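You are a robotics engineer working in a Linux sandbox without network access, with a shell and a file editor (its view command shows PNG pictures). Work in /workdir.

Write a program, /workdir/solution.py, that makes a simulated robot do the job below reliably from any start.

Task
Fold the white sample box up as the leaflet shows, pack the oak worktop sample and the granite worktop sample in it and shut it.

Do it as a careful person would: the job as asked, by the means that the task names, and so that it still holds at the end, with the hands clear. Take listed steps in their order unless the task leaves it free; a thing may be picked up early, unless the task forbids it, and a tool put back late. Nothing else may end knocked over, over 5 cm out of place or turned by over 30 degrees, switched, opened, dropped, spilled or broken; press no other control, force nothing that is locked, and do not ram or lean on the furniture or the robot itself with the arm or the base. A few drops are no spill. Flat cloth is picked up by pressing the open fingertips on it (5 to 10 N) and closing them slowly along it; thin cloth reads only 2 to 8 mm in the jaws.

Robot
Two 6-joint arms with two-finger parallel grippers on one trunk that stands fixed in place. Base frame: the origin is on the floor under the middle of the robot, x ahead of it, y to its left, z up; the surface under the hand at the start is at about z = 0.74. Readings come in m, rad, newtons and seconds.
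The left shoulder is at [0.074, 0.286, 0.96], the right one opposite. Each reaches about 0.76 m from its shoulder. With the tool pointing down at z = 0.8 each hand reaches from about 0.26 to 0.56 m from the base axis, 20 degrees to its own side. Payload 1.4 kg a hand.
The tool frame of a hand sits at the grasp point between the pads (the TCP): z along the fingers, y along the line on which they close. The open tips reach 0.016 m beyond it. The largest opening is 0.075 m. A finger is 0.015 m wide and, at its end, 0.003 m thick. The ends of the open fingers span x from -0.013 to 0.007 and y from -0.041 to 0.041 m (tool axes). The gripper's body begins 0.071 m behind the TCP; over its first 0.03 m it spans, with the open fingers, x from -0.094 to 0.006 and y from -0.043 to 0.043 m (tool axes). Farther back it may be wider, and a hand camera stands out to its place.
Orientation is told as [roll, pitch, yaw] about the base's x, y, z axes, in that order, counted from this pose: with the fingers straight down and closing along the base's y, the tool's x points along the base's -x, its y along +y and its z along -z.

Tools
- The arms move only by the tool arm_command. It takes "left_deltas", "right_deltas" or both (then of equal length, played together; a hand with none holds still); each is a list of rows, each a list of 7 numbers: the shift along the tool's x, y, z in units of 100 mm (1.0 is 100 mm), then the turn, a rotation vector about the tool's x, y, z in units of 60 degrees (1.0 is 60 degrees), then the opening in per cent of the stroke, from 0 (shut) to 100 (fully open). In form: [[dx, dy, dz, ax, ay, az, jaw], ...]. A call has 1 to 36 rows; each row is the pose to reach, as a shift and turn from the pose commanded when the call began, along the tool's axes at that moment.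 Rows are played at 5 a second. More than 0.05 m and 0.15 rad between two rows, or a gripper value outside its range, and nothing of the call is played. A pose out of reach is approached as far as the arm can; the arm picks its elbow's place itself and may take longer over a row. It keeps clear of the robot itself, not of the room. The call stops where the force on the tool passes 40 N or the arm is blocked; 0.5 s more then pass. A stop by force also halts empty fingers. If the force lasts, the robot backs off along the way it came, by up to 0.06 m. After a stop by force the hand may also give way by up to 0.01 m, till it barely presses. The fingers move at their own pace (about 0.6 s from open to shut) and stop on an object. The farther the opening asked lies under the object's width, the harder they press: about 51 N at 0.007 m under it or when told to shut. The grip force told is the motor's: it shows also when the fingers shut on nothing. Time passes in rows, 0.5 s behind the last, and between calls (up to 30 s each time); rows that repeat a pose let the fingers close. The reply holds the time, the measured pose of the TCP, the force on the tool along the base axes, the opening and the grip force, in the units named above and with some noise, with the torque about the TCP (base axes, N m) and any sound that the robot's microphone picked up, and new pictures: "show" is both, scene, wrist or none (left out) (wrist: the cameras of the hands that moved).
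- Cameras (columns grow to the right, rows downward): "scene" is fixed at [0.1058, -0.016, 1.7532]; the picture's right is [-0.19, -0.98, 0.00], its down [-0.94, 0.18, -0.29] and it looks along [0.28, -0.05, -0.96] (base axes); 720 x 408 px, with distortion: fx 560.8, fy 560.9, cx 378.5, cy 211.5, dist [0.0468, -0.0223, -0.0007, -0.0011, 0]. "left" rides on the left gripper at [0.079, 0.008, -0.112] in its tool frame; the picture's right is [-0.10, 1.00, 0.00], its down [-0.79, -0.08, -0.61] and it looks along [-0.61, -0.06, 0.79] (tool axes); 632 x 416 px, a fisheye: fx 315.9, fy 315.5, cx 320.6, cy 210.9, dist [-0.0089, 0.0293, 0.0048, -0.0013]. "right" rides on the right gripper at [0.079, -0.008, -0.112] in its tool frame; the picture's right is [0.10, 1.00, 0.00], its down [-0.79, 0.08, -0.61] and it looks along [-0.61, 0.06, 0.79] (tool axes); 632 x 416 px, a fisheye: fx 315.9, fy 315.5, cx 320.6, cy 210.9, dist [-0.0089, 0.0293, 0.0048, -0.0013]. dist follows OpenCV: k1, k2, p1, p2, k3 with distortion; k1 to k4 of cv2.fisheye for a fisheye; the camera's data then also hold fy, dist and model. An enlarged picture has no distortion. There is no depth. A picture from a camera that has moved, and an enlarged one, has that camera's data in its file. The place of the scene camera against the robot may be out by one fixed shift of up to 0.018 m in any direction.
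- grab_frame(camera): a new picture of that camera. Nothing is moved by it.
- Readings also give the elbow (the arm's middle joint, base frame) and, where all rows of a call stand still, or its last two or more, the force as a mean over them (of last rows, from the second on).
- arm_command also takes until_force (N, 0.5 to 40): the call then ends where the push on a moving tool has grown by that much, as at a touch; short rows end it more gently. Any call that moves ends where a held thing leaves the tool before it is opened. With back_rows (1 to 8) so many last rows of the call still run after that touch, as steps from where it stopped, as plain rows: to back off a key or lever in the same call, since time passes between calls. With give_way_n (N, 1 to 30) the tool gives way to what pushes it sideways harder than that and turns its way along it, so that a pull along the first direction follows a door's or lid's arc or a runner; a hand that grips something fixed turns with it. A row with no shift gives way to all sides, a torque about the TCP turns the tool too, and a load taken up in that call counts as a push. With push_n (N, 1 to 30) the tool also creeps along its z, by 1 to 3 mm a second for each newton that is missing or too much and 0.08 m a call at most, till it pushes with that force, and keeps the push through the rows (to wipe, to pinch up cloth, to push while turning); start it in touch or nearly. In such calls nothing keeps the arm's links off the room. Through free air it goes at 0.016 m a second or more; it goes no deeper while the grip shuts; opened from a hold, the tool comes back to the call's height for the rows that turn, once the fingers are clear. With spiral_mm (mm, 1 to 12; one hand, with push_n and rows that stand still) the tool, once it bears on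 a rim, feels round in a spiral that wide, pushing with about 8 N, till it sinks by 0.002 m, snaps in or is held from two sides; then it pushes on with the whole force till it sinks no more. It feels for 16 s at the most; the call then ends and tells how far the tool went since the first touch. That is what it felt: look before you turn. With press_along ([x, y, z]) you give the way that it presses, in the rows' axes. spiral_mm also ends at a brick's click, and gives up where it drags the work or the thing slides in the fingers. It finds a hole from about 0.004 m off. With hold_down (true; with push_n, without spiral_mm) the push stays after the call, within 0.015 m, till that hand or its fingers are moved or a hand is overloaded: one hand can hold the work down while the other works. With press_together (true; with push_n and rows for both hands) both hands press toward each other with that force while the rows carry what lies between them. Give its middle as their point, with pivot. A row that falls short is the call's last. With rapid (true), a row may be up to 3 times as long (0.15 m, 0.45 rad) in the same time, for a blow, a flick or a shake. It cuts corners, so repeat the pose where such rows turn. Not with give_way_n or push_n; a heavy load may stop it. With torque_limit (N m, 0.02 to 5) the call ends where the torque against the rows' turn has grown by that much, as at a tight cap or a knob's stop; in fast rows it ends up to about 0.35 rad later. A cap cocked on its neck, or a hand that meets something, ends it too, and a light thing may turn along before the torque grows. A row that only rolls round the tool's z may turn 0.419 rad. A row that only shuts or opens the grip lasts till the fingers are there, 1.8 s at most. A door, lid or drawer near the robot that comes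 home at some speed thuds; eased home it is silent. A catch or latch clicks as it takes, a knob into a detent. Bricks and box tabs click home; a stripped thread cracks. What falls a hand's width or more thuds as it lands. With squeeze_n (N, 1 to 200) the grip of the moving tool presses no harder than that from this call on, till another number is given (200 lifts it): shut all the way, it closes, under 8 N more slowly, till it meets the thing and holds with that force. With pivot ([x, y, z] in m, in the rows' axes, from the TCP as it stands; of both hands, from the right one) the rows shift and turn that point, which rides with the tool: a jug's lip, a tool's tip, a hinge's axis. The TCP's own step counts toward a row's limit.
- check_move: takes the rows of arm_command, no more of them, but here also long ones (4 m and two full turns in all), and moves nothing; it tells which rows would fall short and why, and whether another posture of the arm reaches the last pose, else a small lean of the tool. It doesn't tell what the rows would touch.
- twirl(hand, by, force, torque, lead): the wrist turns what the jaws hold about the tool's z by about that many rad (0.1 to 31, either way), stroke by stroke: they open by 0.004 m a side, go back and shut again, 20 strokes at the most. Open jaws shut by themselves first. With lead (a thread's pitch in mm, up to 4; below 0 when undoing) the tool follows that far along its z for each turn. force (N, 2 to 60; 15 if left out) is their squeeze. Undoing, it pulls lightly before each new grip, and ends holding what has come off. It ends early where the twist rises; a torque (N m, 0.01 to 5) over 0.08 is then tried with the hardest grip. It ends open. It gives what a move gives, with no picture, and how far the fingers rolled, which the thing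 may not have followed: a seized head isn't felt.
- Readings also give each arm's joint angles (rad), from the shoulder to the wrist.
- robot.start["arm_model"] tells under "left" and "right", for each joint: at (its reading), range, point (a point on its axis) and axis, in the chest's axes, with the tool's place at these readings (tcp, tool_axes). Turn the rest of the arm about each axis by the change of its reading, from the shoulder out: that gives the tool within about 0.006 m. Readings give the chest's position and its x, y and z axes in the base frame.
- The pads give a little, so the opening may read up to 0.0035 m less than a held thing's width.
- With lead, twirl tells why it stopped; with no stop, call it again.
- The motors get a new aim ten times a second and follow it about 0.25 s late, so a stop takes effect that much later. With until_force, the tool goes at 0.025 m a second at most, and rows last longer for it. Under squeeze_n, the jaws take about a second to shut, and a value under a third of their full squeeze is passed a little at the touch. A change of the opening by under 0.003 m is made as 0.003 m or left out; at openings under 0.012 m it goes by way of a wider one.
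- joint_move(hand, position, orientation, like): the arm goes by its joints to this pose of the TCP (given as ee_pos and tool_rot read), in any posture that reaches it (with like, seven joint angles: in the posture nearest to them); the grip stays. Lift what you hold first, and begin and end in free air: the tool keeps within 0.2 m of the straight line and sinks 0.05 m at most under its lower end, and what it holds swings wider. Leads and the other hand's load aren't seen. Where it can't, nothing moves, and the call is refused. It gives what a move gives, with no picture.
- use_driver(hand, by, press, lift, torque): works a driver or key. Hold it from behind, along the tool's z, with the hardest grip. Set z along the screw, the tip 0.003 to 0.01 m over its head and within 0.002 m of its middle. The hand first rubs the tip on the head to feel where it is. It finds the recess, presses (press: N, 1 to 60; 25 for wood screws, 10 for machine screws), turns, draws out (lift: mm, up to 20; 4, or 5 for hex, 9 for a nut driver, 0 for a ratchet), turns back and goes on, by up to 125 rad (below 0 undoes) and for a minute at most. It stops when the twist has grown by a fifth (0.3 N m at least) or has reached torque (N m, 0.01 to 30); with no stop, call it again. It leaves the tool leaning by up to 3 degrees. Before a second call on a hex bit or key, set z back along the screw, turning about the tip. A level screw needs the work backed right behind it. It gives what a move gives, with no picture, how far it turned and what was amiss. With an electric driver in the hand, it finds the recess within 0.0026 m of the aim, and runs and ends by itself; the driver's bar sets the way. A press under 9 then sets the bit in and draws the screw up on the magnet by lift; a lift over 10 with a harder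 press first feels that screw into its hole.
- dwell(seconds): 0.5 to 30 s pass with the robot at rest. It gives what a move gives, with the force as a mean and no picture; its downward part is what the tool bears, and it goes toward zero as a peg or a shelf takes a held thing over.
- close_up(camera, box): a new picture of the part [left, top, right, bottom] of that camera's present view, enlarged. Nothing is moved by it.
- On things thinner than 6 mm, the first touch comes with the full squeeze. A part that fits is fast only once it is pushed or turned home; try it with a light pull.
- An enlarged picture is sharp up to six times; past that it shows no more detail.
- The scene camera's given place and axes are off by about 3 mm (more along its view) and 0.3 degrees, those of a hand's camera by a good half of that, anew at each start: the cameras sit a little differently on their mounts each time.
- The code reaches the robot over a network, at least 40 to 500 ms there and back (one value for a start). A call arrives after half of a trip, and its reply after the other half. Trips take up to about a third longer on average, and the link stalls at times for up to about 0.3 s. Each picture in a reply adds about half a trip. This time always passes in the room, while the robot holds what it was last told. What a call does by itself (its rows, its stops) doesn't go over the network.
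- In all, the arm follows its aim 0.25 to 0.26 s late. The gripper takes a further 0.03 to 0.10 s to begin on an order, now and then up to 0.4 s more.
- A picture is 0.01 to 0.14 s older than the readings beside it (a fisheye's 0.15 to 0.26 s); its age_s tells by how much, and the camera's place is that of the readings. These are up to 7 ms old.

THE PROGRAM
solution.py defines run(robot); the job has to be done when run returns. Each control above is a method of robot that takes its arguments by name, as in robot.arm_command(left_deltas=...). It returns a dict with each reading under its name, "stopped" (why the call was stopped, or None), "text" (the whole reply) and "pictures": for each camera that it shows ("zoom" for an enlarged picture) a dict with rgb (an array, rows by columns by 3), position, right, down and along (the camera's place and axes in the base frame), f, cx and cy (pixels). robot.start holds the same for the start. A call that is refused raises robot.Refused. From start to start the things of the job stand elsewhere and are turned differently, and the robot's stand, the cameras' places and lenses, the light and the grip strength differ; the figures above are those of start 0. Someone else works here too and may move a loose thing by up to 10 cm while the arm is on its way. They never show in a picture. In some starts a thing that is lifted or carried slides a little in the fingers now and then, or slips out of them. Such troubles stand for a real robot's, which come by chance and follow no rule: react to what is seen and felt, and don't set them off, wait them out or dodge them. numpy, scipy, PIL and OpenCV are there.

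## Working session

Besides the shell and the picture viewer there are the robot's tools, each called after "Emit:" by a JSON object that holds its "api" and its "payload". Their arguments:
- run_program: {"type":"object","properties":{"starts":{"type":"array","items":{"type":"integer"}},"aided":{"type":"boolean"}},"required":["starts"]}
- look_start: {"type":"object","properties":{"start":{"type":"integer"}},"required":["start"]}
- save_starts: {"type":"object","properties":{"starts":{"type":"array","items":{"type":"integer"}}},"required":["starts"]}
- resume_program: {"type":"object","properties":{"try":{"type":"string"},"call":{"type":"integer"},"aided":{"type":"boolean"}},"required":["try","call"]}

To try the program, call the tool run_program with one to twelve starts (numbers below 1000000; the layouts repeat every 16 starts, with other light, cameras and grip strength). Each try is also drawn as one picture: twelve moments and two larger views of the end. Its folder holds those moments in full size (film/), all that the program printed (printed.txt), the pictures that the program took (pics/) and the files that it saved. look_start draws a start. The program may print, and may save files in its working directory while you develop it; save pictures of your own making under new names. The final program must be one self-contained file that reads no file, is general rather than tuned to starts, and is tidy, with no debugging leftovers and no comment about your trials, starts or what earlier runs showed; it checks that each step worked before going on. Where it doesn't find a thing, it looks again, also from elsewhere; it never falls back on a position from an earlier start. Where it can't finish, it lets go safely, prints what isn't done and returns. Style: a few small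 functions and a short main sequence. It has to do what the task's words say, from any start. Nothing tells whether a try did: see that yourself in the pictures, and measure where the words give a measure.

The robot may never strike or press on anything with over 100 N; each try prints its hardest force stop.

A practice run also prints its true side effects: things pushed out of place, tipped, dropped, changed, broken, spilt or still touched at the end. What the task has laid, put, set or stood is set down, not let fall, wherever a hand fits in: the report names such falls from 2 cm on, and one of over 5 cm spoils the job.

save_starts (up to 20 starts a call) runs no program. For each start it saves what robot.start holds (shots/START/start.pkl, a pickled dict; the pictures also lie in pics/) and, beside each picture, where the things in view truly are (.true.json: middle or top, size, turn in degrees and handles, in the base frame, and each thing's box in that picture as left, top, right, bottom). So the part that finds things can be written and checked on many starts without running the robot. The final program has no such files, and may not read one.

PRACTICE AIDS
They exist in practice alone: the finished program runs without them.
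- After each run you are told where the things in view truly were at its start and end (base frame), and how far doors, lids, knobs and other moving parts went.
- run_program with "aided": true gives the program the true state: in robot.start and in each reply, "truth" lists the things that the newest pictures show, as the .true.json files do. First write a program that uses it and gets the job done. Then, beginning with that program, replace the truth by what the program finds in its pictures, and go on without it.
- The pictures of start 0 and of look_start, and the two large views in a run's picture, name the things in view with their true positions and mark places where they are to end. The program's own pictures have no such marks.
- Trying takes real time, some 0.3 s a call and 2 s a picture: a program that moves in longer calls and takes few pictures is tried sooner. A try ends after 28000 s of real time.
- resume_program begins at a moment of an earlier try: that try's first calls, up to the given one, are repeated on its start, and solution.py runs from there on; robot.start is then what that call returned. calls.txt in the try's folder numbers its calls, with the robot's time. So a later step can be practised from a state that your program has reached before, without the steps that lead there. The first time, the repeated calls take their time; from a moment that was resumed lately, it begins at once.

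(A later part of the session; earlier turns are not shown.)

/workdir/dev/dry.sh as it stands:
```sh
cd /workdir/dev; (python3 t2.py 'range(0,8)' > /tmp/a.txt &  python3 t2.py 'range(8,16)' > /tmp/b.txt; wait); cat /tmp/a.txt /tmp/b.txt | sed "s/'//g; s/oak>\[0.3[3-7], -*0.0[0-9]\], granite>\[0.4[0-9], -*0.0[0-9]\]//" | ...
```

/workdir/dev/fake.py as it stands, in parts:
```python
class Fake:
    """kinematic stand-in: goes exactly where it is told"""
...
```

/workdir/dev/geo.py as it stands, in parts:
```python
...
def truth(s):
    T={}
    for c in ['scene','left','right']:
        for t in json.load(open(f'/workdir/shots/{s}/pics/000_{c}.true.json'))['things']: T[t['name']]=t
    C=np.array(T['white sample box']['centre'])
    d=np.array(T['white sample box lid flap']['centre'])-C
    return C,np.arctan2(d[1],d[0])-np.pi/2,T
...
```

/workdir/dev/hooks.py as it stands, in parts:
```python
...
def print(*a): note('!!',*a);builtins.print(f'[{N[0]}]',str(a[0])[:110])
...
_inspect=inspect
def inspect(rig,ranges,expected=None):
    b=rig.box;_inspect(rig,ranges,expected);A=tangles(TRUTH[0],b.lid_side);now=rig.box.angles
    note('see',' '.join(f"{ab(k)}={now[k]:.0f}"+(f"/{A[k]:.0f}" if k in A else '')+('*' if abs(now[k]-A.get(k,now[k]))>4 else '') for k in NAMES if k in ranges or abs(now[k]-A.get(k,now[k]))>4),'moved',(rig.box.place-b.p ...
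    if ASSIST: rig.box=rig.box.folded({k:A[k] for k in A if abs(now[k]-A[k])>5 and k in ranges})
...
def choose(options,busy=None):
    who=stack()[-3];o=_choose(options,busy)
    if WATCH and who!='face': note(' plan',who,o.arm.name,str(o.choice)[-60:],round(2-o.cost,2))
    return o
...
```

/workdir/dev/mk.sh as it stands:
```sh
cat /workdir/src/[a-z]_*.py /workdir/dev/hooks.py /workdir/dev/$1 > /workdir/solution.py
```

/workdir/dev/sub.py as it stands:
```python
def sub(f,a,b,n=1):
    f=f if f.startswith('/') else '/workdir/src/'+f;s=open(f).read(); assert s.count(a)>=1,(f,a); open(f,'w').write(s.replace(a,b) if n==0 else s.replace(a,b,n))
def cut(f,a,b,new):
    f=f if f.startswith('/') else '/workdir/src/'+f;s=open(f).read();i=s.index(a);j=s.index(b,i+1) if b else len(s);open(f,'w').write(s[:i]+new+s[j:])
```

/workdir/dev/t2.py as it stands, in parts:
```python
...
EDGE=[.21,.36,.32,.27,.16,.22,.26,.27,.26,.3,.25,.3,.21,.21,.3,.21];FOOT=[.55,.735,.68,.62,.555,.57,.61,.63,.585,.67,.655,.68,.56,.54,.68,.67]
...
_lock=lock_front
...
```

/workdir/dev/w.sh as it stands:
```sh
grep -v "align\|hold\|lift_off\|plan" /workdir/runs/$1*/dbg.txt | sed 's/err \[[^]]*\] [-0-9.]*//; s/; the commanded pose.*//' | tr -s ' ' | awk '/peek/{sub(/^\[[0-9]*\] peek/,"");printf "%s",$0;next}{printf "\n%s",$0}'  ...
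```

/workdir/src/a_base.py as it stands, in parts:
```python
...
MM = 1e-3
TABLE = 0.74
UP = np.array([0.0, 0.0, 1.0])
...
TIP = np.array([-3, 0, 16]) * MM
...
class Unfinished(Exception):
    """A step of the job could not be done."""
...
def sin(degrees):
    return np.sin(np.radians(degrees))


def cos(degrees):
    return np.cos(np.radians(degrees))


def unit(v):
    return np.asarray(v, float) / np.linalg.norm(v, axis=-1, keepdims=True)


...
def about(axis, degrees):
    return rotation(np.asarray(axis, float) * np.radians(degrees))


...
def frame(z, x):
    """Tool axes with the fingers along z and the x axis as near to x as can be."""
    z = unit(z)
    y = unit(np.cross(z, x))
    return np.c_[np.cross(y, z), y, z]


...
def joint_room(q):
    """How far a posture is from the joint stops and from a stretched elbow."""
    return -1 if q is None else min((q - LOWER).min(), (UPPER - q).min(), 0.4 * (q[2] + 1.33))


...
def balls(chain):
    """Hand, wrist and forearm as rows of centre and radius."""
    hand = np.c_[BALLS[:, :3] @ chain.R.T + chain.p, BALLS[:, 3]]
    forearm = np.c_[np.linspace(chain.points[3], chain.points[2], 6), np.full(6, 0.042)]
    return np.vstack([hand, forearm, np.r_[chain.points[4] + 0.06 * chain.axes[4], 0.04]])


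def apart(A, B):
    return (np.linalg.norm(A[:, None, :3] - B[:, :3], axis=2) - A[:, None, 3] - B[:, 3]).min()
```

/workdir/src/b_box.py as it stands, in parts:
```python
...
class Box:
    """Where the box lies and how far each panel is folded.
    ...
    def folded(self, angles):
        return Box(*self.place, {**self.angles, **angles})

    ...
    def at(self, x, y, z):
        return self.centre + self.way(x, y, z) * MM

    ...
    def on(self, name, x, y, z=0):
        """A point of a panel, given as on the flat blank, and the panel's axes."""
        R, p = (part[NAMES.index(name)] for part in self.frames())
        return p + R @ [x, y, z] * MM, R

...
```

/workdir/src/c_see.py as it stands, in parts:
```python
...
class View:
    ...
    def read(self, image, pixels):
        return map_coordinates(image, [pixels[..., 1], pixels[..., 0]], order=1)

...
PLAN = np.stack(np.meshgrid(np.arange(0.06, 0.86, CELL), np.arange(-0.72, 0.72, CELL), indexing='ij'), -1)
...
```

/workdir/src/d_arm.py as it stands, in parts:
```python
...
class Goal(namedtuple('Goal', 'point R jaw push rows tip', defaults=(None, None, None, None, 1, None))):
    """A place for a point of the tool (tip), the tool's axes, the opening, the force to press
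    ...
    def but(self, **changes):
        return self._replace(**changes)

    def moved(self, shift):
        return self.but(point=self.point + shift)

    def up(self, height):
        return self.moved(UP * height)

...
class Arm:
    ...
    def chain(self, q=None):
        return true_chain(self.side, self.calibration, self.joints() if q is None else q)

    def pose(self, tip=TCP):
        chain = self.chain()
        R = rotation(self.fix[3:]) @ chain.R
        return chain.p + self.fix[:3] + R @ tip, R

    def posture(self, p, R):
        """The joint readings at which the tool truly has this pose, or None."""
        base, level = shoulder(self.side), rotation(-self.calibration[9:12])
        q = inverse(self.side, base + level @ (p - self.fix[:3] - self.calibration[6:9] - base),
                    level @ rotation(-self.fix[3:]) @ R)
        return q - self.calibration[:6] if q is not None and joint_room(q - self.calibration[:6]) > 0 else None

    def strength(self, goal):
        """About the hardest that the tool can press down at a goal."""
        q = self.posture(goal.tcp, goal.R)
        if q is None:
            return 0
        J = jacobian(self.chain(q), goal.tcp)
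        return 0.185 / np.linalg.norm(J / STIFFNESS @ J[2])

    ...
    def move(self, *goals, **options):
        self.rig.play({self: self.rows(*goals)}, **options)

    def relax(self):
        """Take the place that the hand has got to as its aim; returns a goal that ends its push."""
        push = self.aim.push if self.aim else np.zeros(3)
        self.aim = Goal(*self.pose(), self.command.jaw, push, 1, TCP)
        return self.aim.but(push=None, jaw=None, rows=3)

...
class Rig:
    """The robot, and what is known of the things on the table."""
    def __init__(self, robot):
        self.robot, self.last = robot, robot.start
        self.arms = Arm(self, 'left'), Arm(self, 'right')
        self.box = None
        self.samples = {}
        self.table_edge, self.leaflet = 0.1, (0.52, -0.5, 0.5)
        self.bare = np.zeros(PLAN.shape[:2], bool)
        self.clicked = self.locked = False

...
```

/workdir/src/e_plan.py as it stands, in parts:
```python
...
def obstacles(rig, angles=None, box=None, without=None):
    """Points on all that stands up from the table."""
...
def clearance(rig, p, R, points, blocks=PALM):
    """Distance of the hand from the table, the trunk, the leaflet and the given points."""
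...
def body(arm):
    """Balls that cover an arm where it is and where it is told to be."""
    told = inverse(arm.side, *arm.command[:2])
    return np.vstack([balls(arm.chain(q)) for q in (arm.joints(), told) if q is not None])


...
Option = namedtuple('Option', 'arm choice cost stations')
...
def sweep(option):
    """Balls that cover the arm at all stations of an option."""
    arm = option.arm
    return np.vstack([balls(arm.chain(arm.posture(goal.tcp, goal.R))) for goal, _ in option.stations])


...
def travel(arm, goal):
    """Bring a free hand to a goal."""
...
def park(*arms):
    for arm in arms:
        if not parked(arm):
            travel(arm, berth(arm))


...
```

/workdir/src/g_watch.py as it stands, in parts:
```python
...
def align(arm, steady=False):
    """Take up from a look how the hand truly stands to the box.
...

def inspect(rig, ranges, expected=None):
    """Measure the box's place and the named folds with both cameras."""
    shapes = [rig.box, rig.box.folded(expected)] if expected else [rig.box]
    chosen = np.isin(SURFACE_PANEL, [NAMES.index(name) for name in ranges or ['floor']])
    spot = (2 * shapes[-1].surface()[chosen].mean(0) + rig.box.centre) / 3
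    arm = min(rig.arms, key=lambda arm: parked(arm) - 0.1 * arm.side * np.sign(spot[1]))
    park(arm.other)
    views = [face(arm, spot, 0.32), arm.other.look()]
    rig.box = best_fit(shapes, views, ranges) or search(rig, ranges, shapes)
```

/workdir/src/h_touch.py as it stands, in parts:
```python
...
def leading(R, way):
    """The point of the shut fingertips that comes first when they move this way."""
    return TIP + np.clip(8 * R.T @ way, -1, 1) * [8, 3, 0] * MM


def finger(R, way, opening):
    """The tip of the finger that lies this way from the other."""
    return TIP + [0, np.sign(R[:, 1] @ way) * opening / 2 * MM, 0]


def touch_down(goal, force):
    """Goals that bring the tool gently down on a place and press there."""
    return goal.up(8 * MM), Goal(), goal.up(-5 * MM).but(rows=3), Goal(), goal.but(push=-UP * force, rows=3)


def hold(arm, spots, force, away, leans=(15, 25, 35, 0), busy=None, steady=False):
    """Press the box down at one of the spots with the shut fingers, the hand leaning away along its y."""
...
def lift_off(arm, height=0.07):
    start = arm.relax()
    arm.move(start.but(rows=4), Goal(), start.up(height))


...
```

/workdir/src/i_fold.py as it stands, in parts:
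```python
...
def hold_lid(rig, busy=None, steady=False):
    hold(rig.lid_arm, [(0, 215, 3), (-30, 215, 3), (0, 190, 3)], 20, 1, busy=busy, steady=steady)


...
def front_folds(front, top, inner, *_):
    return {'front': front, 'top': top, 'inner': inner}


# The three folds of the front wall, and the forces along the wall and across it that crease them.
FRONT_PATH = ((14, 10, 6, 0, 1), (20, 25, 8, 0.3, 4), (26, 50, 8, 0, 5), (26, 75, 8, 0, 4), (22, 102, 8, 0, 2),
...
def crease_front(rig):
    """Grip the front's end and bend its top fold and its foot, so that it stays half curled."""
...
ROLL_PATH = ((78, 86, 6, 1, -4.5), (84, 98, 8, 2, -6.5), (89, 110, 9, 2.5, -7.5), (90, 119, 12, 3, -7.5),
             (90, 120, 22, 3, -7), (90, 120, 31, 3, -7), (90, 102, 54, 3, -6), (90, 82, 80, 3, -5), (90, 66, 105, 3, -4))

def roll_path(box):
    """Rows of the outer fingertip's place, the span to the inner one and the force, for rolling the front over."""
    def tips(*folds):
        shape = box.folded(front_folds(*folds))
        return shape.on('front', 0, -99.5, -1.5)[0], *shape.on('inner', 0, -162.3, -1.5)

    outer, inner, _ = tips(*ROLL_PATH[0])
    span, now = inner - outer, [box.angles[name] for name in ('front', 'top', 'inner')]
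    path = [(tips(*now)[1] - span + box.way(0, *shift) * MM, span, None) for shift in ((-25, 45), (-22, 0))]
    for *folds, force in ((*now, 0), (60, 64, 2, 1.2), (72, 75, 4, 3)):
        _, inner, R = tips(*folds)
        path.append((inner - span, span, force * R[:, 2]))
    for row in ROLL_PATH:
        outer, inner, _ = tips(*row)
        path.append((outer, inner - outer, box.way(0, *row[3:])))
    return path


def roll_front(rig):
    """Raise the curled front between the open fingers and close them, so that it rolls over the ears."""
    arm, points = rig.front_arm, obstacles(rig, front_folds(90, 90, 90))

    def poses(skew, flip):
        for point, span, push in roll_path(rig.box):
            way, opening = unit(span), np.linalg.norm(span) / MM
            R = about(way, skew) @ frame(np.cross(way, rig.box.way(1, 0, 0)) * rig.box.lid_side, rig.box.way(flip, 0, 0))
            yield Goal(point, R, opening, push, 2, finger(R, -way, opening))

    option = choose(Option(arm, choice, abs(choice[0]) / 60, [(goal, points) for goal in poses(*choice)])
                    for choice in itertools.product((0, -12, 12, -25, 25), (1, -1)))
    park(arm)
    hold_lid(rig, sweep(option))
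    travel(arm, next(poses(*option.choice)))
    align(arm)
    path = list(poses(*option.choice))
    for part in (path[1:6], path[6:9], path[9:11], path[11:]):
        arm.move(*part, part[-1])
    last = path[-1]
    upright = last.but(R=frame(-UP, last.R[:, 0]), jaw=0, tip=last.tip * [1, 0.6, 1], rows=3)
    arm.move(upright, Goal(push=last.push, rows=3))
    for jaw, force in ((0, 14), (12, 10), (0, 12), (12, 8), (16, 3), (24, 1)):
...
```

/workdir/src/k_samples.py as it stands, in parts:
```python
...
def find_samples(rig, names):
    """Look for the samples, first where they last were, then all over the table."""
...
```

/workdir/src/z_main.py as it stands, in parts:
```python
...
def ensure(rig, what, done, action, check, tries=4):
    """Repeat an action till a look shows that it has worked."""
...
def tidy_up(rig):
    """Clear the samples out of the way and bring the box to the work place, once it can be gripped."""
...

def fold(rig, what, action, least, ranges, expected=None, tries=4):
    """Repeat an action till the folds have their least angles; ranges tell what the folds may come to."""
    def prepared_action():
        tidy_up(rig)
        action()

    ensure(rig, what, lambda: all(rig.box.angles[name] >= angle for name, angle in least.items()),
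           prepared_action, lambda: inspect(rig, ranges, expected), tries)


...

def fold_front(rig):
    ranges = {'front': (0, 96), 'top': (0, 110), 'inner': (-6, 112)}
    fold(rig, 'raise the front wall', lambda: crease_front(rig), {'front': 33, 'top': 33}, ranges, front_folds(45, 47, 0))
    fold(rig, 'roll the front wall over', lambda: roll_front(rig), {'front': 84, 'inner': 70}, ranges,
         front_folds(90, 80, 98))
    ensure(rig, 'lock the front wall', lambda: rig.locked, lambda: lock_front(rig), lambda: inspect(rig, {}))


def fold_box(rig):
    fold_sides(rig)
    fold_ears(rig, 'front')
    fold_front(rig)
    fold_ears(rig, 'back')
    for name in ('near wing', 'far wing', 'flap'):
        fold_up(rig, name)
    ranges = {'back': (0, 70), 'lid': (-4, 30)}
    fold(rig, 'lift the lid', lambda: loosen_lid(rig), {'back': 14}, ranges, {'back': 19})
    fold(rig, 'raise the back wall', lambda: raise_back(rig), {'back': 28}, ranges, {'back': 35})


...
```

Emit:
{"api": "resume_program", "payload": {"try": "102_start8", "call": 232, "aided": true}}

```text
start 8: the program ran to its end; ended at 673 s after 16 calls; force stops 0; side effects: sample box inner is still touched; sample box lid is still touched; picture: runs/103_start8/film.png
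truly, at the start (base frame, m): white sample box middle [0.435, -0.031, 0.741], turned 4.0 degrees; oak worktop sample middle [0.518, 0.355, 0.75], turned 154.0 degrees; white sample box inside top [0.435, -0.03, 0.743], turned 4.0 degrees; granite worktop sample middle [0.533, -0.407, 0.75], turned 36.0 degrees; white sample box left lid wing middle [0.321, 0.162, 0.741], turned to 0.0 degrees (shut 90.0, open 0.0); white sample box left front ear middle [0.331, -0.141, 0.741], turned to -0.0 degrees (shut 90.0, open 0.0); white sample box lid middle [0.421, 0.165, 0.741], turned to 0.0 degrees (shut 90.0, open 0.0); white sample box lid flap middle [0.415, 0.257, 0.741], turned to 0.0 degrees (shut 90.0, open 0.0); white sample box inner wall middle [0.446, -0.188, 0.741], turned to 0.0 degrees (shut 90.0, open 0.0); white sample box wall top middle [0.444, -0.16, 0.741], turned to -0.0 degrees (shut 90.0, open 0.0); white sample box left back ear middle [0.317, 0.061, 0.741], turned to 0.0 degrees (shut 90.0, open 0.0); white sample box back wall middle [0.428, 0.07, 0.741], turned to -0.0 degrees (shut 90.0, open 0.0); white sample box front wall middle [0.442, -0.132, 0.741], turned to -0.0 degrees (shut 90.0, open 0.0); white sample box left side middle [0.324, -0.039, 0.741], turned to 0.0 degrees (shut 90.0, open 0.0); white sample box right lid wing middle [0.521, 0.176, 0.741], turned to 0.0 degrees (shut 90.0, open 0.0); white sample box right back ear middle [0.539, 0.077, 0.741], turned to 0.0 degrees (shut 90.0, open 0.0)
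truly, at the end (base frame, m): white sample box middle [0.387, -0.034, 0.742], turned 2.0 degrees; oak worktop sample middle [0.518, 0.355, 0.75], turned 154.0 degrees; white sample box inside top [0.387, -0.032, 0.743], turned 2.0 degrees; granite worktop sample middle [0.533, -0.407, 0.75], turned 36.0 degrees; white sample box inner wall middle [0.389, -0.096, 0.771], turned to 86.2 degrees (shut 90.0, open 0.0); white sample box wall top middle [0.389, -0.109, 0.792], turned to 71.2 degrees (shut 90.0, open 0.0); white sample box front wall middle [0.389, -0.111, 0.766], turned to 87.8 degrees (shut 90.0, open 0.0); white sample box lid middle [0.382, 0.163, 0.741], turned to 0.0 degrees (shut 90.0, open 0.0); white sample box left front ear middle [0.332, -0.109, 0.766], turned to 89.5 degrees (shut 90.0, open 0.0); white sample box right front ear middle [0.446, -0.106, 0.766], turned to 89.5 degrees (shut 90.0, open 0.0); white sample box lid flap middle [0.379, 0.255, 0.741], turned to 0.1 degrees (shut 90.0, open 0.0); white sample box left lid wing middle [0.281, 0.164, 0.742], turned to 0.1 degrees (shut 90.0, open 0.0); white sample box right lid wing middle [0.482, 0.169, 0.742], turned to 0.2 degrees (shut 90.0, open 0.0); white sample box left side middle [0.3, -0.036, 0.766], turned to 89.8 degrees (shut 90.0, open 0.0); white sample box right side middle [0.474, -0.032, 0.766], turned to 89.5 degrees (shut 90.0, open 0.0); white sample box back wall middle [0.384, 0.067, 0.741], turned to -0.0 degrees (shut 90.0, open 0.0)
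truly, parts that move: white sample box left lid wing turns from 90 (shut) to 0 (open) degrees: 0 at the start, 0 to 0.1 on the way, 0.1 at the end; white sample box left front ear turns from 90 (shut) to 0 (open) degrees: -0 at the start, -0 to 93.2 on the way, 89.5 at the end; white sample box lid turns from 90 (shut) to 0 (open) degrees: 0 at the start, 0 to 0.1 on the way, 0 at the end; white sample box lid flap turns from 90 (shut) to 0 (open) degrees: 0 at the start, 0 to 0.1 on the way, 0.1 at the end; white sample box inner wall turns from 90 (shut) to 0 (open) degrees: 0 at the start, 0 to 110.9 on the way, 86.2 at the end; white sample box wall top turns from 90 (shut) to 0 (open) degrees: -0 at the start, -0 to 98.3 on the way, 71.2 at the end; white sample box left back ear turns from 90 (shut) to 0 (open) degrees: 0 at the start, -14.4 to 0 on the way, -14.4 at the end; white sample box back wall turns from 90 (shut) to 0 (open) degrees: -0 at the start, -0.1 to 0.1 on the way, -0 at the end
```

```bash
cd /workdir && sh dev/w.sh 103 | tail -42
```

```text
[233] go r [ -0.8 -78.8 22.9] aim [ 0. -78. 24.4] F [1.4 1.3 2.5] o 8.7 top=69.1 inner=110.9 front=90.0 nfe=89.6 ffe=89.6 ns=90.2 fs=90.1
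[234] j 0 F 4 {'squeeze_n': 10} 27.1
[235] go r [ -1.7 -77.8 21.8] aim [ 0. -78. 24.4] F [-1.9 -0.4 12. ] o 8.7 
[236] j 0 F 15 {} 27.1
[237] go r [ -1.5 -78.9 20.8] aim [ 0. -78. 24.4] F [-2. 0.2 21.5] o 8.7 
[238] j 0 F 26 {} 26.7
[239] go r [ -1.3 -79.4 20.7] aim [ 0. -78. 24.4] F [-1. 0.2 22.3] o 8.7 
[240] j 0 F 26 {'squeeze_n': 7} 27.2
[241] go r [ -1.1 -79.6 20.8] aim [ 0. -78. 24.4] F [-3.1 -1. 21.9] o 8.7 
[242] j 0 F 26 {'squeeze_n': 4} 27.0
[243] go r [ -1.4 -77.5 22.3] aim [ 0. -78. 24.4] F [-0.4 -0.1 7.5] o 8.7 
[244] j 0 F 10 {'squeeze_n': 2} 27.7
[245] go r [ 0.3 -76.4 22.3] aim [ 0. -78. 24.4] F [-0.1 0.3 2.6] o 15.4 inner=94.9 top=73.6 front=88.8
[246] j 16 F 4 {'squeeze_n': 200} 1.2
[247] go r [ -0.9 -74.1 22.8] aim [ 0. -78. 24.4] F [-1.4 0. -0.1] o 24.4 inner=86.2 top=71.2
[248] j 24 F 2 {} 0.5
[248] real 17
```

```bash
cd /workdir && cat src/e_plan.py; grep -n squeeze src/*.py
```

```text
# ------------------------------------------------------- planning and travel

def obstacles(rig, angles=None, box=None, without=None):
    """Points on all that stands up from the table."""
    points = [(box or rig.box).folded(angles or {}).surface()] if rig.box else [np.empty((0, 3))]
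    top = np.array(list(itertools.product(np.linspace(-0.5, 0.5, 7), np.linspace(-0.5, 0.5, 4), [1]))) * SAMPLE
    points += [top @ about(UP, yaw).T + [x, y, TABLE] for name, (x, y, yaw) in rig.samples.items() if name != without]
    points = np.vstack(points)
    return points[points[:, 2] > TABLE + 6 * MM]


def off_trunk(p, R):
    x, _, z = (np.vstack([PALM_CORNERS, TCP]) @ R.T + p).T
    return np.maximum(x - 0.163, z - 0.92).min()


def clearance(rig, p, R, points, blocks=PALM):
    """Distance of the hand from the table, the trunk, the leaflet and the given points."""
    x, y, z = (np.vstack([PALM_CORNERS, TCP]) @ R.T + p).T
    foot, right, left = rig.leaflet
    gaps = [z[:-1] - TABLE, off_trunk(p, R),
            np.max([foot + 0.3 * (z - TABLE) - x, right - y, y - left, z - TABLE - 0.27], axis=0)]
    if len(points):
        local = ((points - p) @ R)[:, None]
        gaps.append(np.maximum(blocks[:, :3] - local, local - blocks[:, 3:]).max(2))
    return min(gap.min() for gap in gaps)


def body(arm):
    """Balls that cover an arm where it is and where it is told to be."""
    told = inverse(arm.side, *arm.command[:2])
    return np.vstack([balls(arm.chain(q)) for q in (arm.joints(), told) if q is not None])


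# A way to do an action: the arm, what else was chosen, its drawback and the poses
# that it passes, each as a goal with the points that the hand must keep off there.
Option = namedtuple('Option', 'arm choice cost stations')


def merit(option, busy):
    arm, room, gap, way = option.arm, 1, 1, None
    for goal, points in option.stations:
        q = arm.posture(goal.tcp, goal.R)
        room = min(room, joint_room(q))
        if room < 0.05:
            return -np.inf
        way = abs(q - arm.joints()).max() if way is None else way
        gap = min(gap, clearance(arm.rig, goal.tcp, goal.R, points))
        if goal.push is not None:
            gap = min(gap, off_trunk(*forward(arm.side, q + arm.give(goal, q))[:2]))
        if busy is not None:
            gap = min(gap, 0.6 * apart(balls(arm.chain(q)), busy))
        if gap < 2 * MM:
            return -np.inf
    return min(room / 0.25, 1) + min(gap / 0.02, 1) - option.cost - 0.05 * way


def choose(options, busy=None):
    """The option that keeps best off the joint stops, the things about and the busy balls."""
    best, score = None, -np.inf
    for option in options:
        if 2 - option.cost > score and (value := merit(option, busy)) > score:
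            best, score = option, value
    if best is None:
        raise NoWay('no way to reach it')
    return best._replace(cost=2 - score)


def sweep(option):
    """Balls that cover the arm at all stations of an option."""
    arm = option.arm
    return np.vstack([balls(arm.chain(arm.posture(goal.tcp, goal.R))) for goal, _ in option.stations])


def raised(arm, q, height):
    """A posture like q with the hand at least so high, drawn in if it has to be."""
    p, R = arm.chain(q)[:2]
    inward = unit((shoulder(arm.side) - p) * [1, 1, 0])
    for back in (0, 0.03, 0.06, 0.1) if p[2] < height else ():
        high = arm.posture(p + inward * back + UP * (height - p[2]), R)
        if joint_room(high) > 0.02:
            return high
    return q


def leg(start, end):
    """Postures from one to another, with a pause at the end so that no corner is cut."""
    way = abs(end - start).max()
    return [*np.linspace(start, end, int(way / 0.08) + 2)[1:], end] if way else []


def route(arm, end):
    """Postures that lead to the end through free air, no higher than need be."""
    start, points, busy = arm.joints(), obstacles(arm.rig), body(arm.other)
    floor = min(arm.chain(start).p[2], arm.chain(end).p[2], TABLE + 0.1) - 0.025
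    best = None
    for height in (0, 0.85, 0.9, 0.96, 1.02, 1.08):
        stops = [start, raised(arm, start, height), raised(arm, end, height), end]
        path = [q for a, b in zip(stops, stops[1:]) for q in leg(a, b)]
        gaps = [min(clearance(arm.rig, c.p, c.R, points, HAND), apart(balls(c), busy), c.p[2] - floor)
                for c in map(arm.chain, path)]
        lack = np.sum(np.maximum(0.02 - np.array(gaps), 0) ** 2)
        if best is None or lack < 0.8 * best[0] - 1e-5:
            best = lack, path
    return best[1]


def travel(arm, goal):
    """Bring a free hand to a goal."""
    goal = goal.but(jaw=arm.command.jaw if goal.jaw is None else goal.jaw, push=np.zeros(3),
                    tip=TCP if goal.tip is None else goal.tip)
    arm.fix = np.zeros(6)
    end = arm.posture(goal.tcp, goal.R)
    if end is None:
        raise Setback('a pose is out of reach')
    rows = [Command(*forward(arm.side, q)[:2], goal.jaw) for q in route(arm, end) or [end]]
    arm.rig.play({arm: rows}, squeeze_n=200)
    if abs(arm.joints() - end).max() > 0.035:
        arm.swing(end)
    arm.aim, arm.sense = goal, np.zeros(6)


EYE = np.array([79, 0, -112]) * MM
SIGHT = np.array([-sin(23), 0, cos(23)])


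def berth(arm):
    """A pose out of the way, with the camera towards the middle of the table."""
    inward = unit([0.16, -0.36 * arm.side, 0])
    return Goal(np.array([0.27, 0.36 * arm.side, 0.97]), frame(inward * sin(25) - UP * cos(25), -inward), OPEN)


def parked(arm):
    return np.linalg.norm(arm.pose()[0] - berth(arm).point) < 0.025


def park(*arms):
    for arm in arms:
        if not parked(arm):
            travel(arm, berth(arm))


def face(arm, target, distance=0.36, headings=(0, -30, -60, -90, 30)):
    """Bring the camera to where it sees a place well; headings count outwards from straight ahead."""
    points, outward = obstacles(arm.rig), unit((target - shoulder(arm.side)) * [1, 1, 0])

    def options():
        for rank, heading in enumerate(headings):
            for lean in (0, 12, 24, 36):
                R = frame(outward * sin(lean) - UP * cos(lean), about(UP, heading * arm.side) @ [-1, 0, 0])
                goal = Goal(target - R @ (EYE + distance * SIGHT), R, OPEN, tip=TCP)
                yield Option(arm, goal, rank / 5 + lean / 60, [(goal, points), (goal.but(tip=3 * TIP), points)])

    travel(arm, choose(options(), body(arm.other)).choice)
    return arm.look()


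src/e_plan.py:117:    arm.rig.play({arm: rows}, squeeze_n=200)
src/h_touch.py:96:                arm.move(*goals, squeeze_n=200)
src/i_fold.py:89:    arm.move(*goals, squeeze_n=24 if last else 9)
```

```bash
cd /workdir && cat > /tmp/p.py <<'E'
import sys;sys.path.insert(0,'/workdir/dev')
from sub import *
cut('i_fold.py','def roll_path(box)',None,'''def roll_path(box):
    """Rows of the outer fingertip's place, the span to the inner one and the force, for rolling the front over."""
    def tips(*folds):
        shape = box.folded(front_folds(*folds))
        return *shape.on('front', 0, -99.5, -1.5), *shape.on('inner', 0, -162.3, -1.5)

    def pinching(rows):
        return [(outer, inner - outer, box.way(0, *row[3:])) for row in rows for outer, _, inner, _ in [tips(*row)]]

    now, path = [box.angles[name] for name in ('front', 'top', 'inner')], []
    if now[2] > 35:
        # Rolled before and sprung back: the outer finger alone raises it, between wide open jaws.
        for front, back in ((now[0] - 14, 0.07), (now[0] - 14, 0), (now[0], 0), (70, 0), (80, 0), (90, 0)):
            outer, R = tips(front, *now[1:])[:2]
            path.append((outer - back * R[:, 1], 0.072 * R[:, 2], 2 * R[:, 2] * (front > now[0])))
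        return path + pinching(ROLL_PATH[6:])
    span = pinching(ROLL_PATH)[0][1]
    path = [(tips(*now)[2] - span + box.way(0, *shift) * MM, span, None) for shift in ((-25, 45), (-22, 0))]
    for *folds, force in ((*now, 0), (60, 64, 2, 1.2), (72, 75, 4, 3)):
        inner, R = tips(*folds)[2:]
        path.append((inner - span, span, force * R[:, 2]))
    return path + pinching(ROLL_PATH)


def roll_front(rig):
    """Raise the curled front between the open fingers, close them so that it rolls over the ears, and lock it."""
    arm, points = rig.front_arm, obstacles(rig, front_folds(90, 90, 90))

    def poses(skew, flip):
        for point, span, push in roll_path(rig.box):
            way, opening = unit(span), np.linalg.norm(span) / MM
            R = about(way, skew) @ frame(np.cross(way, rig.box.way(1, 0, 0)) * rig.box.lid_side, rig.box.way(flip, 0, 0))
            yield Goal(point, R, opening, push, 2, finger(R, -way, opening))

    option = choose(Option(arm, choice, abs(choice[0]) / 60, [(goal, points) for goal in poses(*choice)])
                    for choice in itertools.product((0, -12, 12, -25, 25), (1, -1)))
    park(arm)
    hold_lid(rig, sweep(option))
    travel(arm, next(poses(*option.choice)))
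    align(arm)
    path = list(poses(*option.choice))
    for part in filter(None, (path[1:6], path[6:9], path[9:11], path[11:])):
        arm.move(*part, part[-1])
    last = path[-1]
    arm.move(last.but(R=frame(-UP, last.R[:, 0]), jaw=0, tip=last.tip * [1, 0.6, 1], rows=3), Goal(push=-3 * UP, rows=3))
    rig.box = rig.box.folded({**front_folds(90, 75, 105), 'near front ear': 90, 'far front ear': 90})
    bar_inner_wall(rig)
    start = arm.relax()
    crest = Goal(np.r_[arm.pose(TIP)[0][:2], TABLE + 0.054] + rig.box.way(0, 2 * MM, 0), tip=TIP)
    arm.move(start, Goal(jaw=13, rows=3), Goal(jaw=22, rows=3), crest.up(0.015))
    arm.move(Goal(jaw=4, rows=6), *touch_down(crest, 13))
    lift_off(arm.other)
    press_tabs(arm)


def bar_inner_wall(rig):
    """Set the free hand's fingertips on the floor against the inner wall, so that it cannot spring out."""
    arm = rig.lid_arm
    lift_off(arm)
    hold(arm, [(-48, -52, 3), (48, -52, 3)], 3, 1, (45, 38, 52), steady=True)
    stop = arm.aim.moved(rig.box.way(0, -17 * MM, 0))
    arm.move(stop.but(push=-UP, rows=5), Goal(push=rig.box.way(0, -2, -1), rows=3), Goal(push=rig.box.way(0, -2, -9), rows=3))


def press_tabs(arm):
    """Press harder and harder on the front wall's top, and listen for the click of its tabs."""
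    for force in (15, 22, 29):
        if arm.aim:
            arm.move(Goal(push=-force * UP, rows=3), Goal(push=-force * UP, rows=2), pressing=True)
    lift_off(arm)
    arm.rig.box = arm.rig.box.folded(LOCKED)


def lock_front(rig):
    park(rig.lid_arm)
    hold(rig.front_arm, [(0, -71, 52)], 8, -1, (0, 8))
    press_tabs(rig.front_arm)


''')
sub('i_fold.py','''# The three folds of the front wall, and the forces''','''LOCKED, SPRUNG = front_folds(90, 81, 98), front_folds(52, 55, 62)
# The three folds of the front wall, and the forces''')
sub('d_arm.py','self.clicked = self.locked = False','self.clicked = False')
cut('z_main.py','def fold_front','def fold_box','''def fold_front(rig):
    def look():
        inspect(rig, {'front': (20, 96), 'inner': (-6, 112)}, LOCKED, SPRUNG)

    def rolled():
        return rig.box.angles['front'] > 84 and rig.box.angles['inner'] > 85

    def roll():
        tidy_up(rig)
        (lock_front if rolled() else roll_front)(rig)

    fold(rig, 'raise the front wall', lambda: crease_front(rig), {'front': 33, 'top': 33},
         {'front': (0, 96), 'top': (0, 110)}, front_folds(45, 47, 0))
    ensure(rig, 'roll the front wall over and lock it', lambda: rig.clicked and rolled(), roll, look, 5)
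    rig.box = rig.box.folded(LOCKED)


''')
sub('z_main.py','def fold(rig, what, action, least, ranges, expected=None, tries=4):','def fold(rig, what, action, least, ranges, *expected, tries=4):')
sub('z_main.py','inspect(rig, ranges, expected), tries)','inspect(rig, ranges, *expected), tries)')
sub('g_watch.py','''def inspect(rig, ranges, expected=None):
    """Measure the box's place and the named folds with both cameras."""
    shapes = [rig.box, rig.box.folded(expected)] if expected else [rig.box]''','''def inspect(rig, ranges, *expected):
    """Measure the box's place and the named folds with both cameras, beginning from the folds known and expected."""
    shapes = [rig.box.folded(angles) for angles in ({}, *expected)]''')
sub('/workdir/dev/hooks.py','''def inspect(rig,ranges,expected=None):
    b=rig.box;_inspect(rig,ranges,expected)''','''def inspect(rig,ranges,*expected):
    b=rig.box;_inspect(rig,ranges,*expected)''')
E
python /tmp/p.py; cat dev/fake.py; cat dev/dry.sh
```

```text
class Fake:
    """kinematic stand-in: goes exactly where it is told"""
    class Refused(Exception): pass
    def __init__(s,n=0):
        s.start=pickle.load(open(f'/workdir/shots/{n}/start.pkl','rb'));s.cur={k:v for k,v in s.start.items() if k!='truth'};s.cur.update(stopped=None,text='');s.calls=0;s.rows=0
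    def arm_command(s,show=None,**kw):
        s.calls+=1
        for h in('left','right'):
            if h+'_deltas' in kw:
                d=np.array(kw[h+'_deltas'][-1]);R=tool_axes(s.cur[h+'_tool_rot']);s.rows+=len(kw[h+'_deltas'])
                s.cur[h+'_ee_pos']=np.array(s.cur[h+'_ee_pos'])+R@d[:3]/10;s.cur[h+'_tool_rot']=Rotation.from_matrix(R@rotation(d[3:6]*np.pi/3)@DOWN).as_euler('xyz');s.cur[h+'_opening']=max(d[6]*0.00075,0.002)
        return dict(s.cur)
    def joint_move(s,hand,position,orientation,like):
        s.calls+=1;s.cur[hand+'_ee_pos']=position;s.cur[hand+'_tool_rot']=orientation;return dict(s.cur)
    def grab_frame(s,camera): s.calls+=1;return dict(s.cur)
    def dwell(s,seconds): s.calls+=1;return dict(s.cur)
cd /workdir/dev; (python3 t2.py 'range(0,8)' > /tmp/a.txt &  python3 t2.py 'range(8,16)' > /tmp/b.txt; wait); cat /tmp/a.txt /tmp/b.txt | sed "s/'//g; s/oak>\[0.3[3-7], -*0.0[0-9]\], granite>\[0.4[0-9], -*0.0[0-9]\]//" | cut -c1-260
```

```bash
cd /workdir && cat dev/t2.py; cat src/k_samples.py
```

```text
exec(open('v0.py').read());exec(open('fake.py').read())
from geo import truth
import traceback
EDGE=[.21,.36,.32,.27,.16,.22,.26,.27,.26,.3,.25,.3,.21,.21,.3,.21];FOOT=[.55,.735,.68,.62,.555,.57,.61,.63,.585,.67,.655,.68,.56,.54,.68,.67]
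V=len(sys.argv)>2;NEXT={};LOW=[]
def align(arm,steady=False): arm.rig.robot.calls+=1
def inspect(rig,ranges,expected=None):
    rig.box=NEXT.pop('box',rig.box).folded(NEXT.pop('ang',expected or {}));shapes=[rig.box]
    chosen = np.isin(SURFACE_PANEL, [NAMES.index(name) for name in ranges or ['floor']])
    spot = (2 * shapes[-1].surface()[chosen].mean(0) + rig.box.centre) / 3
    arm = min(rig.arms, key=lambda arm: parked(arm) - 0.1 * arm.side * np.sign(spot[1]))
    park(arm.other);face(arm,spot,0.32);arm.other.look()
def sight_samples(rig,view,names):
    for n in names: rig.samples[n]=TS[n].copy()
    return names
_lever=lever
def lever(rig,name):
    _lever(rig,name);a=rig.box.angles[name];NEXT['ang']={name:min(0.6*(stroke_path(CREASES[name.split()[-1]],a)[2][-1][0]-12),78 if 'side' in name else 92) if a>5 else 20}
_slide=slide_box
def slide_box(rig): _slide(rig);NEXT['box']=work_place(rig)
_carry=carry_sample
def carry_sample(rig,name,spots):
    _carry(rig,name,spots);TS[name]=rig.samples[name].copy();LOW.append(f'{name}>{TS[name][:2].round(2).tolist()}')
    if name=='oak': rig.robot.w=0
_lock=lock_front
def lock_front(rig): rig.clicked=True;_lock(rig)
_choose=choose
def choose(options,busy=None):
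    who=traceback.extract_stack()[-2].name;t=time.time()
    try: o=_choose(options,busy)
    except Setback: LOW.append('NO '+who);raise
    m=2-o.cost
    if V and who!='face': print('  ',who,o.arm.name,str(o.choice)[-70:],round(m,2),round(time.time()-t,1))
    if m<0.8: LOW.append(f'{who}:{m:.1f}')
    return o
_op=Arm.opening
Arm.opening=lambda s:51 if traceback.extract_stack()[-2].name=='carry_sample' else _op(s)
def let_go(rig): raise
for n in eval(sys.argv[1]):
    t=time.time();rig=Rig(Fake(n));C,yaw,T=truth(n);LOW.clear()
    rig.box=Box(*C[:2],(np.degrees(yaw)+90)%360-90);rig.table_edge=EDGE[n];rig.leaflet=(FOOT[n],C[1]-.25,C[1]+.25);rig.bare[:]=(PLAN[...,0]>EDGE[n])
    TS={k:np.r_[T[k+' worktop sample']['centre'][:2],T[k+' worktop sample']['yaw']] for k in('oak','granite')}
    try: park(*rig.arms);find_samples(rig,('oak','granite'));fold_box(rig);pack_samples(rig);shut_box(rig);park(*rig.arms);r='ok'
    except (Unfinished,Setback) as e: r=str(e)+' '+str([f.name for f in traceback.extract_tb(sys.exc_info()[2])][-7:])
    print(n,r,LOW,rig.robot.calls,rig.robot.rows,round(time.time()-t),flush=True)
# --------------------------------------------------------------- the samples

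SAMPLE_LOOKOUTS = ((0.45, 0.36), (0.45, 0.5), (0.45, 0.16), (0.58, 0.3), (0.33, 0.3))
GRIP_HEIGHT = 0.019
# A place for a sample: x, y and yaw, the height of what it lies on there, and its drawback.
Spot = namedtuple('Spot', 'place height cost')


def sight_samples(rig, view, names):
    """Note the named samples that a picture shows, and the bare table; returns the names found."""
    table, (foot, right, left) = ground(view), rig.leaflet
    rig.bare |= table.seen & (table.paler < 0.13) & (table.brighter > -0.6)
    x, y = np.moveaxis(PLAN, -1, 0)
    allowed = (x > rig.table_edge) & (abs(y) < 0.65) & ~((x > foot) & (y > right) & (y < left))
    found = []
    for name in names:
        score, place = spot_sample(name, view, allowed)
        if score > 0.55:
            rig.samples[name] = place
            found.append(name)
    return found


def find_samples(rig, names):
    """Look for the samples, first where they last were, then all over the table."""
    missing = list(names)
    spots = [rig.samples.pop(name)[:2] for name in names if name in rig.samples]
    for x, y in spots + [(x, y * side) for x, y in SAMPLE_LOOKOUTS for side in (1, -1)]:
        arm = rig.arms[int(y < 0)]
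        park(arm.other)
        with contextlib.suppress(Setback):
            view = face(arm, np.array([x, y, TABLE]), 0.38, (-60, -90, -30, 0))
            missing = [name for name in missing if name not in sight_samples(rig, view, [name])]
        if not missing:
            return
    raise Unfinished(f'the {missing[0]} sample was not found')


def footprint(place):
    corners = np.array(list(itertools.product(np.linspace(-0.5, 0.5, 5), (-0.5, 0, 0.5), [0]))) * SAMPLE
    return corners @ about(UP, place[2]).T + [*place[:2], TABLE]


def on_box(box, place):
    """A sample's outline in the box's own millimetres."""
    return (footprint(place) - box.centre) @ box.axes / MM


def packed(rig, name):
    return (abs(on_box(rig.box, rig.samples[name])[:, :2]) < (92, 82)).all()


def work_place(rig):
    """The box at the place where both hands can best work on it."""
    room = 0.182 if rig.box.angles['near side'] > 70 else 0.15
    x, side = min(max(0.395, rig.table_edge + 0.09), rig.leaflet[0] - room), rig.box.lid_side
    return Box(x, -0.035 * side, 90 - 87 * side, rig.box.angles)


def in_the_way(rig, place, margin=0):
    """Whether a sample here would be met by the hands at their work, or by the box on its way there."""
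    goal = work_place(rig)
    x, y, _ = on_box(goal, place).T
    if ((abs(x) < np.where(y > -230, 165, 100) + margin) & (y > -340 - margin) & (y < 345 + margin)).any():
        return True
    way = [rig.box.shifted((goal.place - rig.box.place) * share).surface()[:, :2] for share in np.linspace(0, 1, 5)]
    return np.linalg.norm(np.vstack(way)[:, None] - footprint(place)[:, :2], axis=2).min() < (22 + margin) * MM


def side_spots(rig, name):
    """Places on the bare table, out of the way, the nearest first."""
    table = cv2.erode(cv2.morphologyEx(np.uint8(rig.bare), cv2.MORPH_CLOSE, np.ones((21, 21))), np.ones((35, 35)))
    here, others = rig.samples[name], [place for other, place in rig.samples.items() if other != name]
    spots = []
    for x, y in itertools.product(np.arange(0.34, 0.51, 0.04), np.sign(here[1]) * np.arange(0.38, 0.53, 0.02)):
        cell = np.int32(np.round(([x, y] - PLAN[0, 0]) / CELL))
        if table[tuple(cell)] and all(np.hypot(*(place[:2] - (x, y))) > 0.14 for place in others):
            spots += [Spot(np.array([x, y, yaw]), 0, np.hypot(*(here[:2] - (x, y))) + abs(x - 0.42) + abs(yaw - 90) / 900)
                       for yaw in (90, 45, 135, 0) if not in_the_way(rig, (x, y, yaw), 15)]
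    return sorted(spots, key=lambda spot: spot.cost)[:6]


def box_spots(rig, name):
    """The free half of the box."""
    box = rig.box
    taken = [on_box(box, place)[:, 0].mean() for other, place in rig.samples.items() if other != name and packed(rig, other)]
    far = taken[0] < 0 if taken else (rig.samples[name][1] - box.place[1]) * box.lid_side < 0
    return [Spot(np.r_[box.at(36 if far else -36, 4, 0)[:2], box.place[2] + 90], CARD * MM, 0)]


def sample_goal(place, height, turn, lean):
    R = about(UP, place[2] + turn) @ about([0, 1, 0], lean) @ DOWN
    return Goal(np.array([*place[:2], TABLE + height + GRIP_HEIGHT]), R, tip=TCP)


def carry_path(start, end, points):
    """Goals from one place to another, as low as the things between allow."""
    turn = rotation_vector(end.R @ start.R.T)
    shares = np.linspace(0, 1, int(np.linalg.norm(end.point - start.point) / 0.04) + 2)
    line = start.point + shares[:, None] * (end.point - start.point)
    near = np.linalg.norm(line[:, None, :2] - points[:, :2], axis=2) < 0.1
    heights = np.maximum(np.where(near, points[:, 2], 0).max(1, initial=0) + 0.018, TABLE + 0.016) + GRIP_HEIGHT
    return [Goal(np.r_[point[:2], height], rotation(turn * share) @ start.R, tip=TCP)
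            for point, height, share in zip(line, heights, shares)]


def plan_carry(rig, name, spots):
    """Choose the arm, the spot and the grip, in which the jaws may square the sample up by a twist."""
    here = rig.samples[name]
    points = obstacles(rig, without=name)

    def options():
        for spot, lean, twist, turn, end_turn in itertools.product(
                spots, (0, -15, 15, -30, 30, -45, 45), (0, -12, 12, -24, 24), (0, 180), (0, 180)):
            start, end = sample_goal(here, 0, turn + twist, lean), sample_goal(spot.place, spot.height, end_turn, lean)
            turning = np.linalg.norm(rotation_vector(end.R @ start.R.T))
            stations = [(goal, points) for goal in (start.up(0.07), start, end, end.up(0.08), *carry_path(start, end, points))]
            for arm in rig.arms:
                yield Option(arm, (spot, turn + twist, end_turn, lean),
                             spot.cost + abs(lean) / 60 + abs(twist) / 30 + turning / 10, stations)

    return choose(options())


def hover_over(rig, name, spots):
    """Bring the open hand over a sample, and follow it if it has been moved meanwhile."""
    for _ in range(4):
        option, planned = plan_carry(rig, name, spots(rig, name)), rig.samples[name]
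        park(option.arm.other)
        travel(option.arm, option.stations[0][0].but(jaw=OPEN))
        if not sight_samples(rig, option.arm.look(), [name]):
            find_samples(rig, [name])
        elif np.linalg.norm(rig.samples[name][:2] - planned[:2]) < 0.02 and abs(sin(rig.samples[name][2] - planned[2])) < 0.14:
            rig.samples[name][2] -= 180 * round((rig.samples[name][2] - planned[2]) / 180)
            return option
    raise Setback('the sample would not keep still')


def carry_sample(rig, name, spots):
    """Pick a sample up, carry it low to one of the spots and set it down."""
    option = hover_over(rig, name, spots)
    arm, (spot, turn, end_turn, lean) = option.arm, option.choice
    start, end = sample_goal(rig.samples[name], 0, turn, lean), sample_goal(spot.place, spot.height, end_turn, lean)
    path = carry_path(start, end, obstacles(rig, without=name))
    arm.move(start.up(0.03), start.but(rows=3), Goal(), Goal(jaw=0), Goal(rows=3))
    if not 44 < arm.opening() < 56:
        raise Setback('the fingers missed the sample')
    weight = UP * {'oak': 0.7, 'granite': 2.7}[name]
    try:
        arm.move(*(goal.but(push=weight) for goal in path), Goal(push=weight, rows=2), carrying=True)
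        if arm.opening() < 44:
            raise Setback('the sample slipped out')
        arm.move(end.up(0.01).but(push=weight, rows=3), end.up(-3 * MM).but(push=-UP, rows=3), Goal(push=-UP),
                 carrying=True)
    finally:
        rig.samples[name] = np.r_[arm.pose()[0][:2], spot.place[2]]
    arm.move(Goal(jaw=63), Goal(rows=2), end.up(0.1))
```

```bash
cd /workdir && cat > /tmp/p.py <<'E'
import sys;sys.path.insert(0,'/workdir/dev')
from sub import *
f='/workdir/dev/t2.py'
sub(f,"def inspect(rig,ranges,expected=None):","def inspect(rig,ranges,*expected):")
sub(f,"NEXT.pop('ang',expected or {})","NEXT.pop('ang',expected[0] if expected else {})")
sub(f,"""_lock=lock_front
def lock_front(rig): rig.clicked=True;_lock(rig)""","""_lock=press_tabs
def press_tabs(arm): arm.rig.clicked=True;_lock(arm)""")
E
python /tmp/p.py; sh dev/dry.sh
cat > dev/h2.py <<'E'
FROM=('097_start8',215);WATCH=('roll_front','lock_front');ASSIST=False
def main(rig):
    fold_front(rig)
E
sed -i 's/roll, look, 5)/roll, look, 2)/' src/z_main.py; sh dev/mk.sh h2.py; sed -i 's/roll, look, 2)/roll, look, 5)/' src/z_main.py
```

```text
roll the front wall over and lock it: no way to reach it; looking again
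0 no way to reach it [ensure, roll, roll_front, bar_inner_wall, hold, choose, choose] [oak>[0.41, 0.38], NO hold] 165 1909 5
roll the front wall over and lock it: no way to reach it; looking again
1 no way to reach it [ensure, roll, roll_front, bar_inner_wall, hold, choose, choose] [granite>[0.45, -0.45], fold_ear:0.4, NO hold] 152 1672 4
roll the front wall over and lock it: no way to reach it; looking again
2 no way to reach it [ensure, roll, roll_front, bar_inner_wall, hold, choose, choose] [oak>[0.42, 0.48], granite>[0.45, -0.44], NO hold] 164 1826 5
roll the front wall over and lock it: no way to reach it; looking again
3 no way to reach it [ensure, roll, roll_front, bar_inner_wall, hold, choose, choose] [oak>[0.41, 0.38], NO hold] 159 1863 5
roll the front wall over and lock it: no way to reach it; looking again
4 no way to reach it [ensure, roll, roll_front, bar_inner_wall, hold, choose, choose] [granite>[0.41, -0.46], NO hold] 162 1852 5
roll the front wall over and lock it: no way to reach it; looking again
5 no way to reach it [ensure, roll, roll_front, bar_inner_wall, hold, choose, choose] [oak>[0.41, 0.38], NO hold] 158 1853 5
roll the front wall over and lock it: no way to reach it; looking again
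6 no way to reach it [ensure, roll, roll_front, bar_inner_wall, hold, choose, choose] [oak>[0.41, 0.38], NO hold] 158 1841 5
roll the front wall over and lock it: no way to reach it; looking again
7 no way to reach it [ensure, roll, roll_front, bar_inner_wall, hold, choose, choose] [oak>[0.41, 0.38], granite>[0.41, -0.46], NO hold] 162 1906 6
roll the front wall over and lock it: no way to reach it; looking again
8 no way to reach it [ensure, roll, roll_front, bar_inner_wall, hold, choose, choose] [plan_stroke:0.5, NO hold] 148 1829 4
roll the front wall over and lock it: no way to reach it; looking again
9 no way to reach it [ensure, roll, roll_front, bar_inner_wall, hold, choose, choose] [oak>[0.41, 0.38], NO hold] 156 1853 5
roll the front wall over and lock it: no way to reach it; looking again
10 no way to reach it [ensure, roll, roll_front, bar_inner_wall, hold, choose, choose] [NO plan_stroke, oak>[0.41, 0.38], NO hold] 157 1809 5
roll the front wall over and lock it: no way to reach it; looking again
11 no way to reach it [ensure, roll, roll_front, bar_inner_wall, hold, choose, choose] [oak>[0.41, 0.38], NO hold] 156 1813 5
roll the front wall over and lock it: no way to reach it; looking again
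12 no way to reach it [ensure, roll, roll_front, bar_inner_wall, hold, choose, choose] [oak>[0.41, 0.44], NO hold] 155 1823 5
roll the front wall over and lock it: no way to reach it; looking again
13 no way to reach it [ensure, roll, roll_front, bar_inner_wall, hold, choose, choose] [NO plan_stroke, granite>[0.45, -0.44], NO hold] 163 1922 5
roll the front wall over and lock it: no way to reach it; looking again
14 no way to reach it [ensure, roll, roll_front, bar_inner_wall, hold, choose, choose] [granite>[0.41, -0.46], NO hold] 152 1773 5
roll the front wall over and lock it: no way to reach it; looking again
15 no way to reach it [ensure, roll, roll_front, bar_inner_wall, hold, choose, choose] [granite>[0.41, -0.45], NO hold] 153 1754 5
```

```bash
cd /workdir && cat > /tmp/v.py <<'E'
import os;os.chdir('/workdir/dev');import sys;sys.argv=['x','[]']
exec(open('t2.py').read())
def bar_inner_wall(rig):
    arm=rig.lid_arm;busy=body(arm.other);pts=obstacles(rig);out=[]
    for x,lean,heading,spin in itertools.product((-48,48),(38,45,52,60),(0,-30,30),(0,90,180,270)):
        way = about(UP, heading) @ rig.box.way(0, 1, 0)
        R = frame(-UP * cos(lean) - way * sin(lean), way) @ about(UP, spin)
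        r=[]
        for y,z in ((-69,3),(-20,3),(-10,60)):
            g=Goal(rig.box.at(x,y,z),R,0,tip=leading(R,-UP));q=arm.posture(g.tcp,g.R)
            if q is None: break
            r+=[joint_room(q)*100,clearance(rig,g.tcp,g.R,pts)*1e3,apart(balls(arm.chain(q)),busy)*1e3]
        else:
            if r[1]>2 and r[2]>-5: print(x,lean,heading,spin,np.round(r),round(arm.strength(g)))
    raise Unfinished('x')
for n in (8,12):
    rig=Rig(Fake(n));C,yaw,T=truth(n)
    rig.box=Box(*C[:2],(np.degrees(yaw)+90)%360-90);rig.table_edge=EDGE[n];rig.leaflet=(FOOT[n],C[1]-.25,C[1]+.25);rig.bare[:]=(PLAN[...,0]>EDGE[n])
    TS={k:np.r_[T[k+' worktop sample']['centre'][:2],T[k+' worktop sample']['yaw']] for k in('oak','granite')}
    try: park(*rig.arms);find_samples(rig,('oak','granite'));fold_box(rig)
    except Unfinished: print()
E
python /tmp/v.py
```

```text
Traceback (most recent call last):
  File "/tmp/v.py", line 2, in <module>
    exec(open('t2.py').read())
    ~~~~^^^^^^^^^^^^^^^^^^^^^^
  File "<string>", line 2, in <module>
ModuleNotFoundError: No module named 'geo'
```

```bash
cd /workdir && PYTHONPATH=/workdir/dev python /tmp/v.py
```

```text
Traceback (most recent call last):
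  File "/tmp/v.py", line 2, in <module>
    exec(open('t2.py').read())
    ~~~~^^^^^^^^^^^^^^^^^^^^^^
  File "<string>", line 1, in <module>
  File "<string>", line 2, in <module>
  File "/workdir/src/a_base.py", line 13, in <module>
    import cv2
ModuleNotFoundError: No module named 'cv2'
```

```bash
cd /workdir && cp /tmp/v.py dev/t7.py && cd dev && python t7.py
```

```text
-48 45 0 270 [63. 18.  0. 69. 17. 39. 70. 34. 37.] 34
-48 52 0 270 [66. 18.  4. 71. 14. 44. 73. 31. 43.] 34
-48 60 0 270 [68. 10.  8. 73.  8. 46. 73. 30. 45.] 35

-48 45 0 90 [65. 18.  0. 72. 17. 39. 73. 34. 37.] 35
-48 52 0 90 [68. 18.  4. 74. 14. 44. 76. 31. 43.] 35
-48 60 0 90 [71. 10.  8. 76.  8. 46. 75. 30. 45.] 36
```

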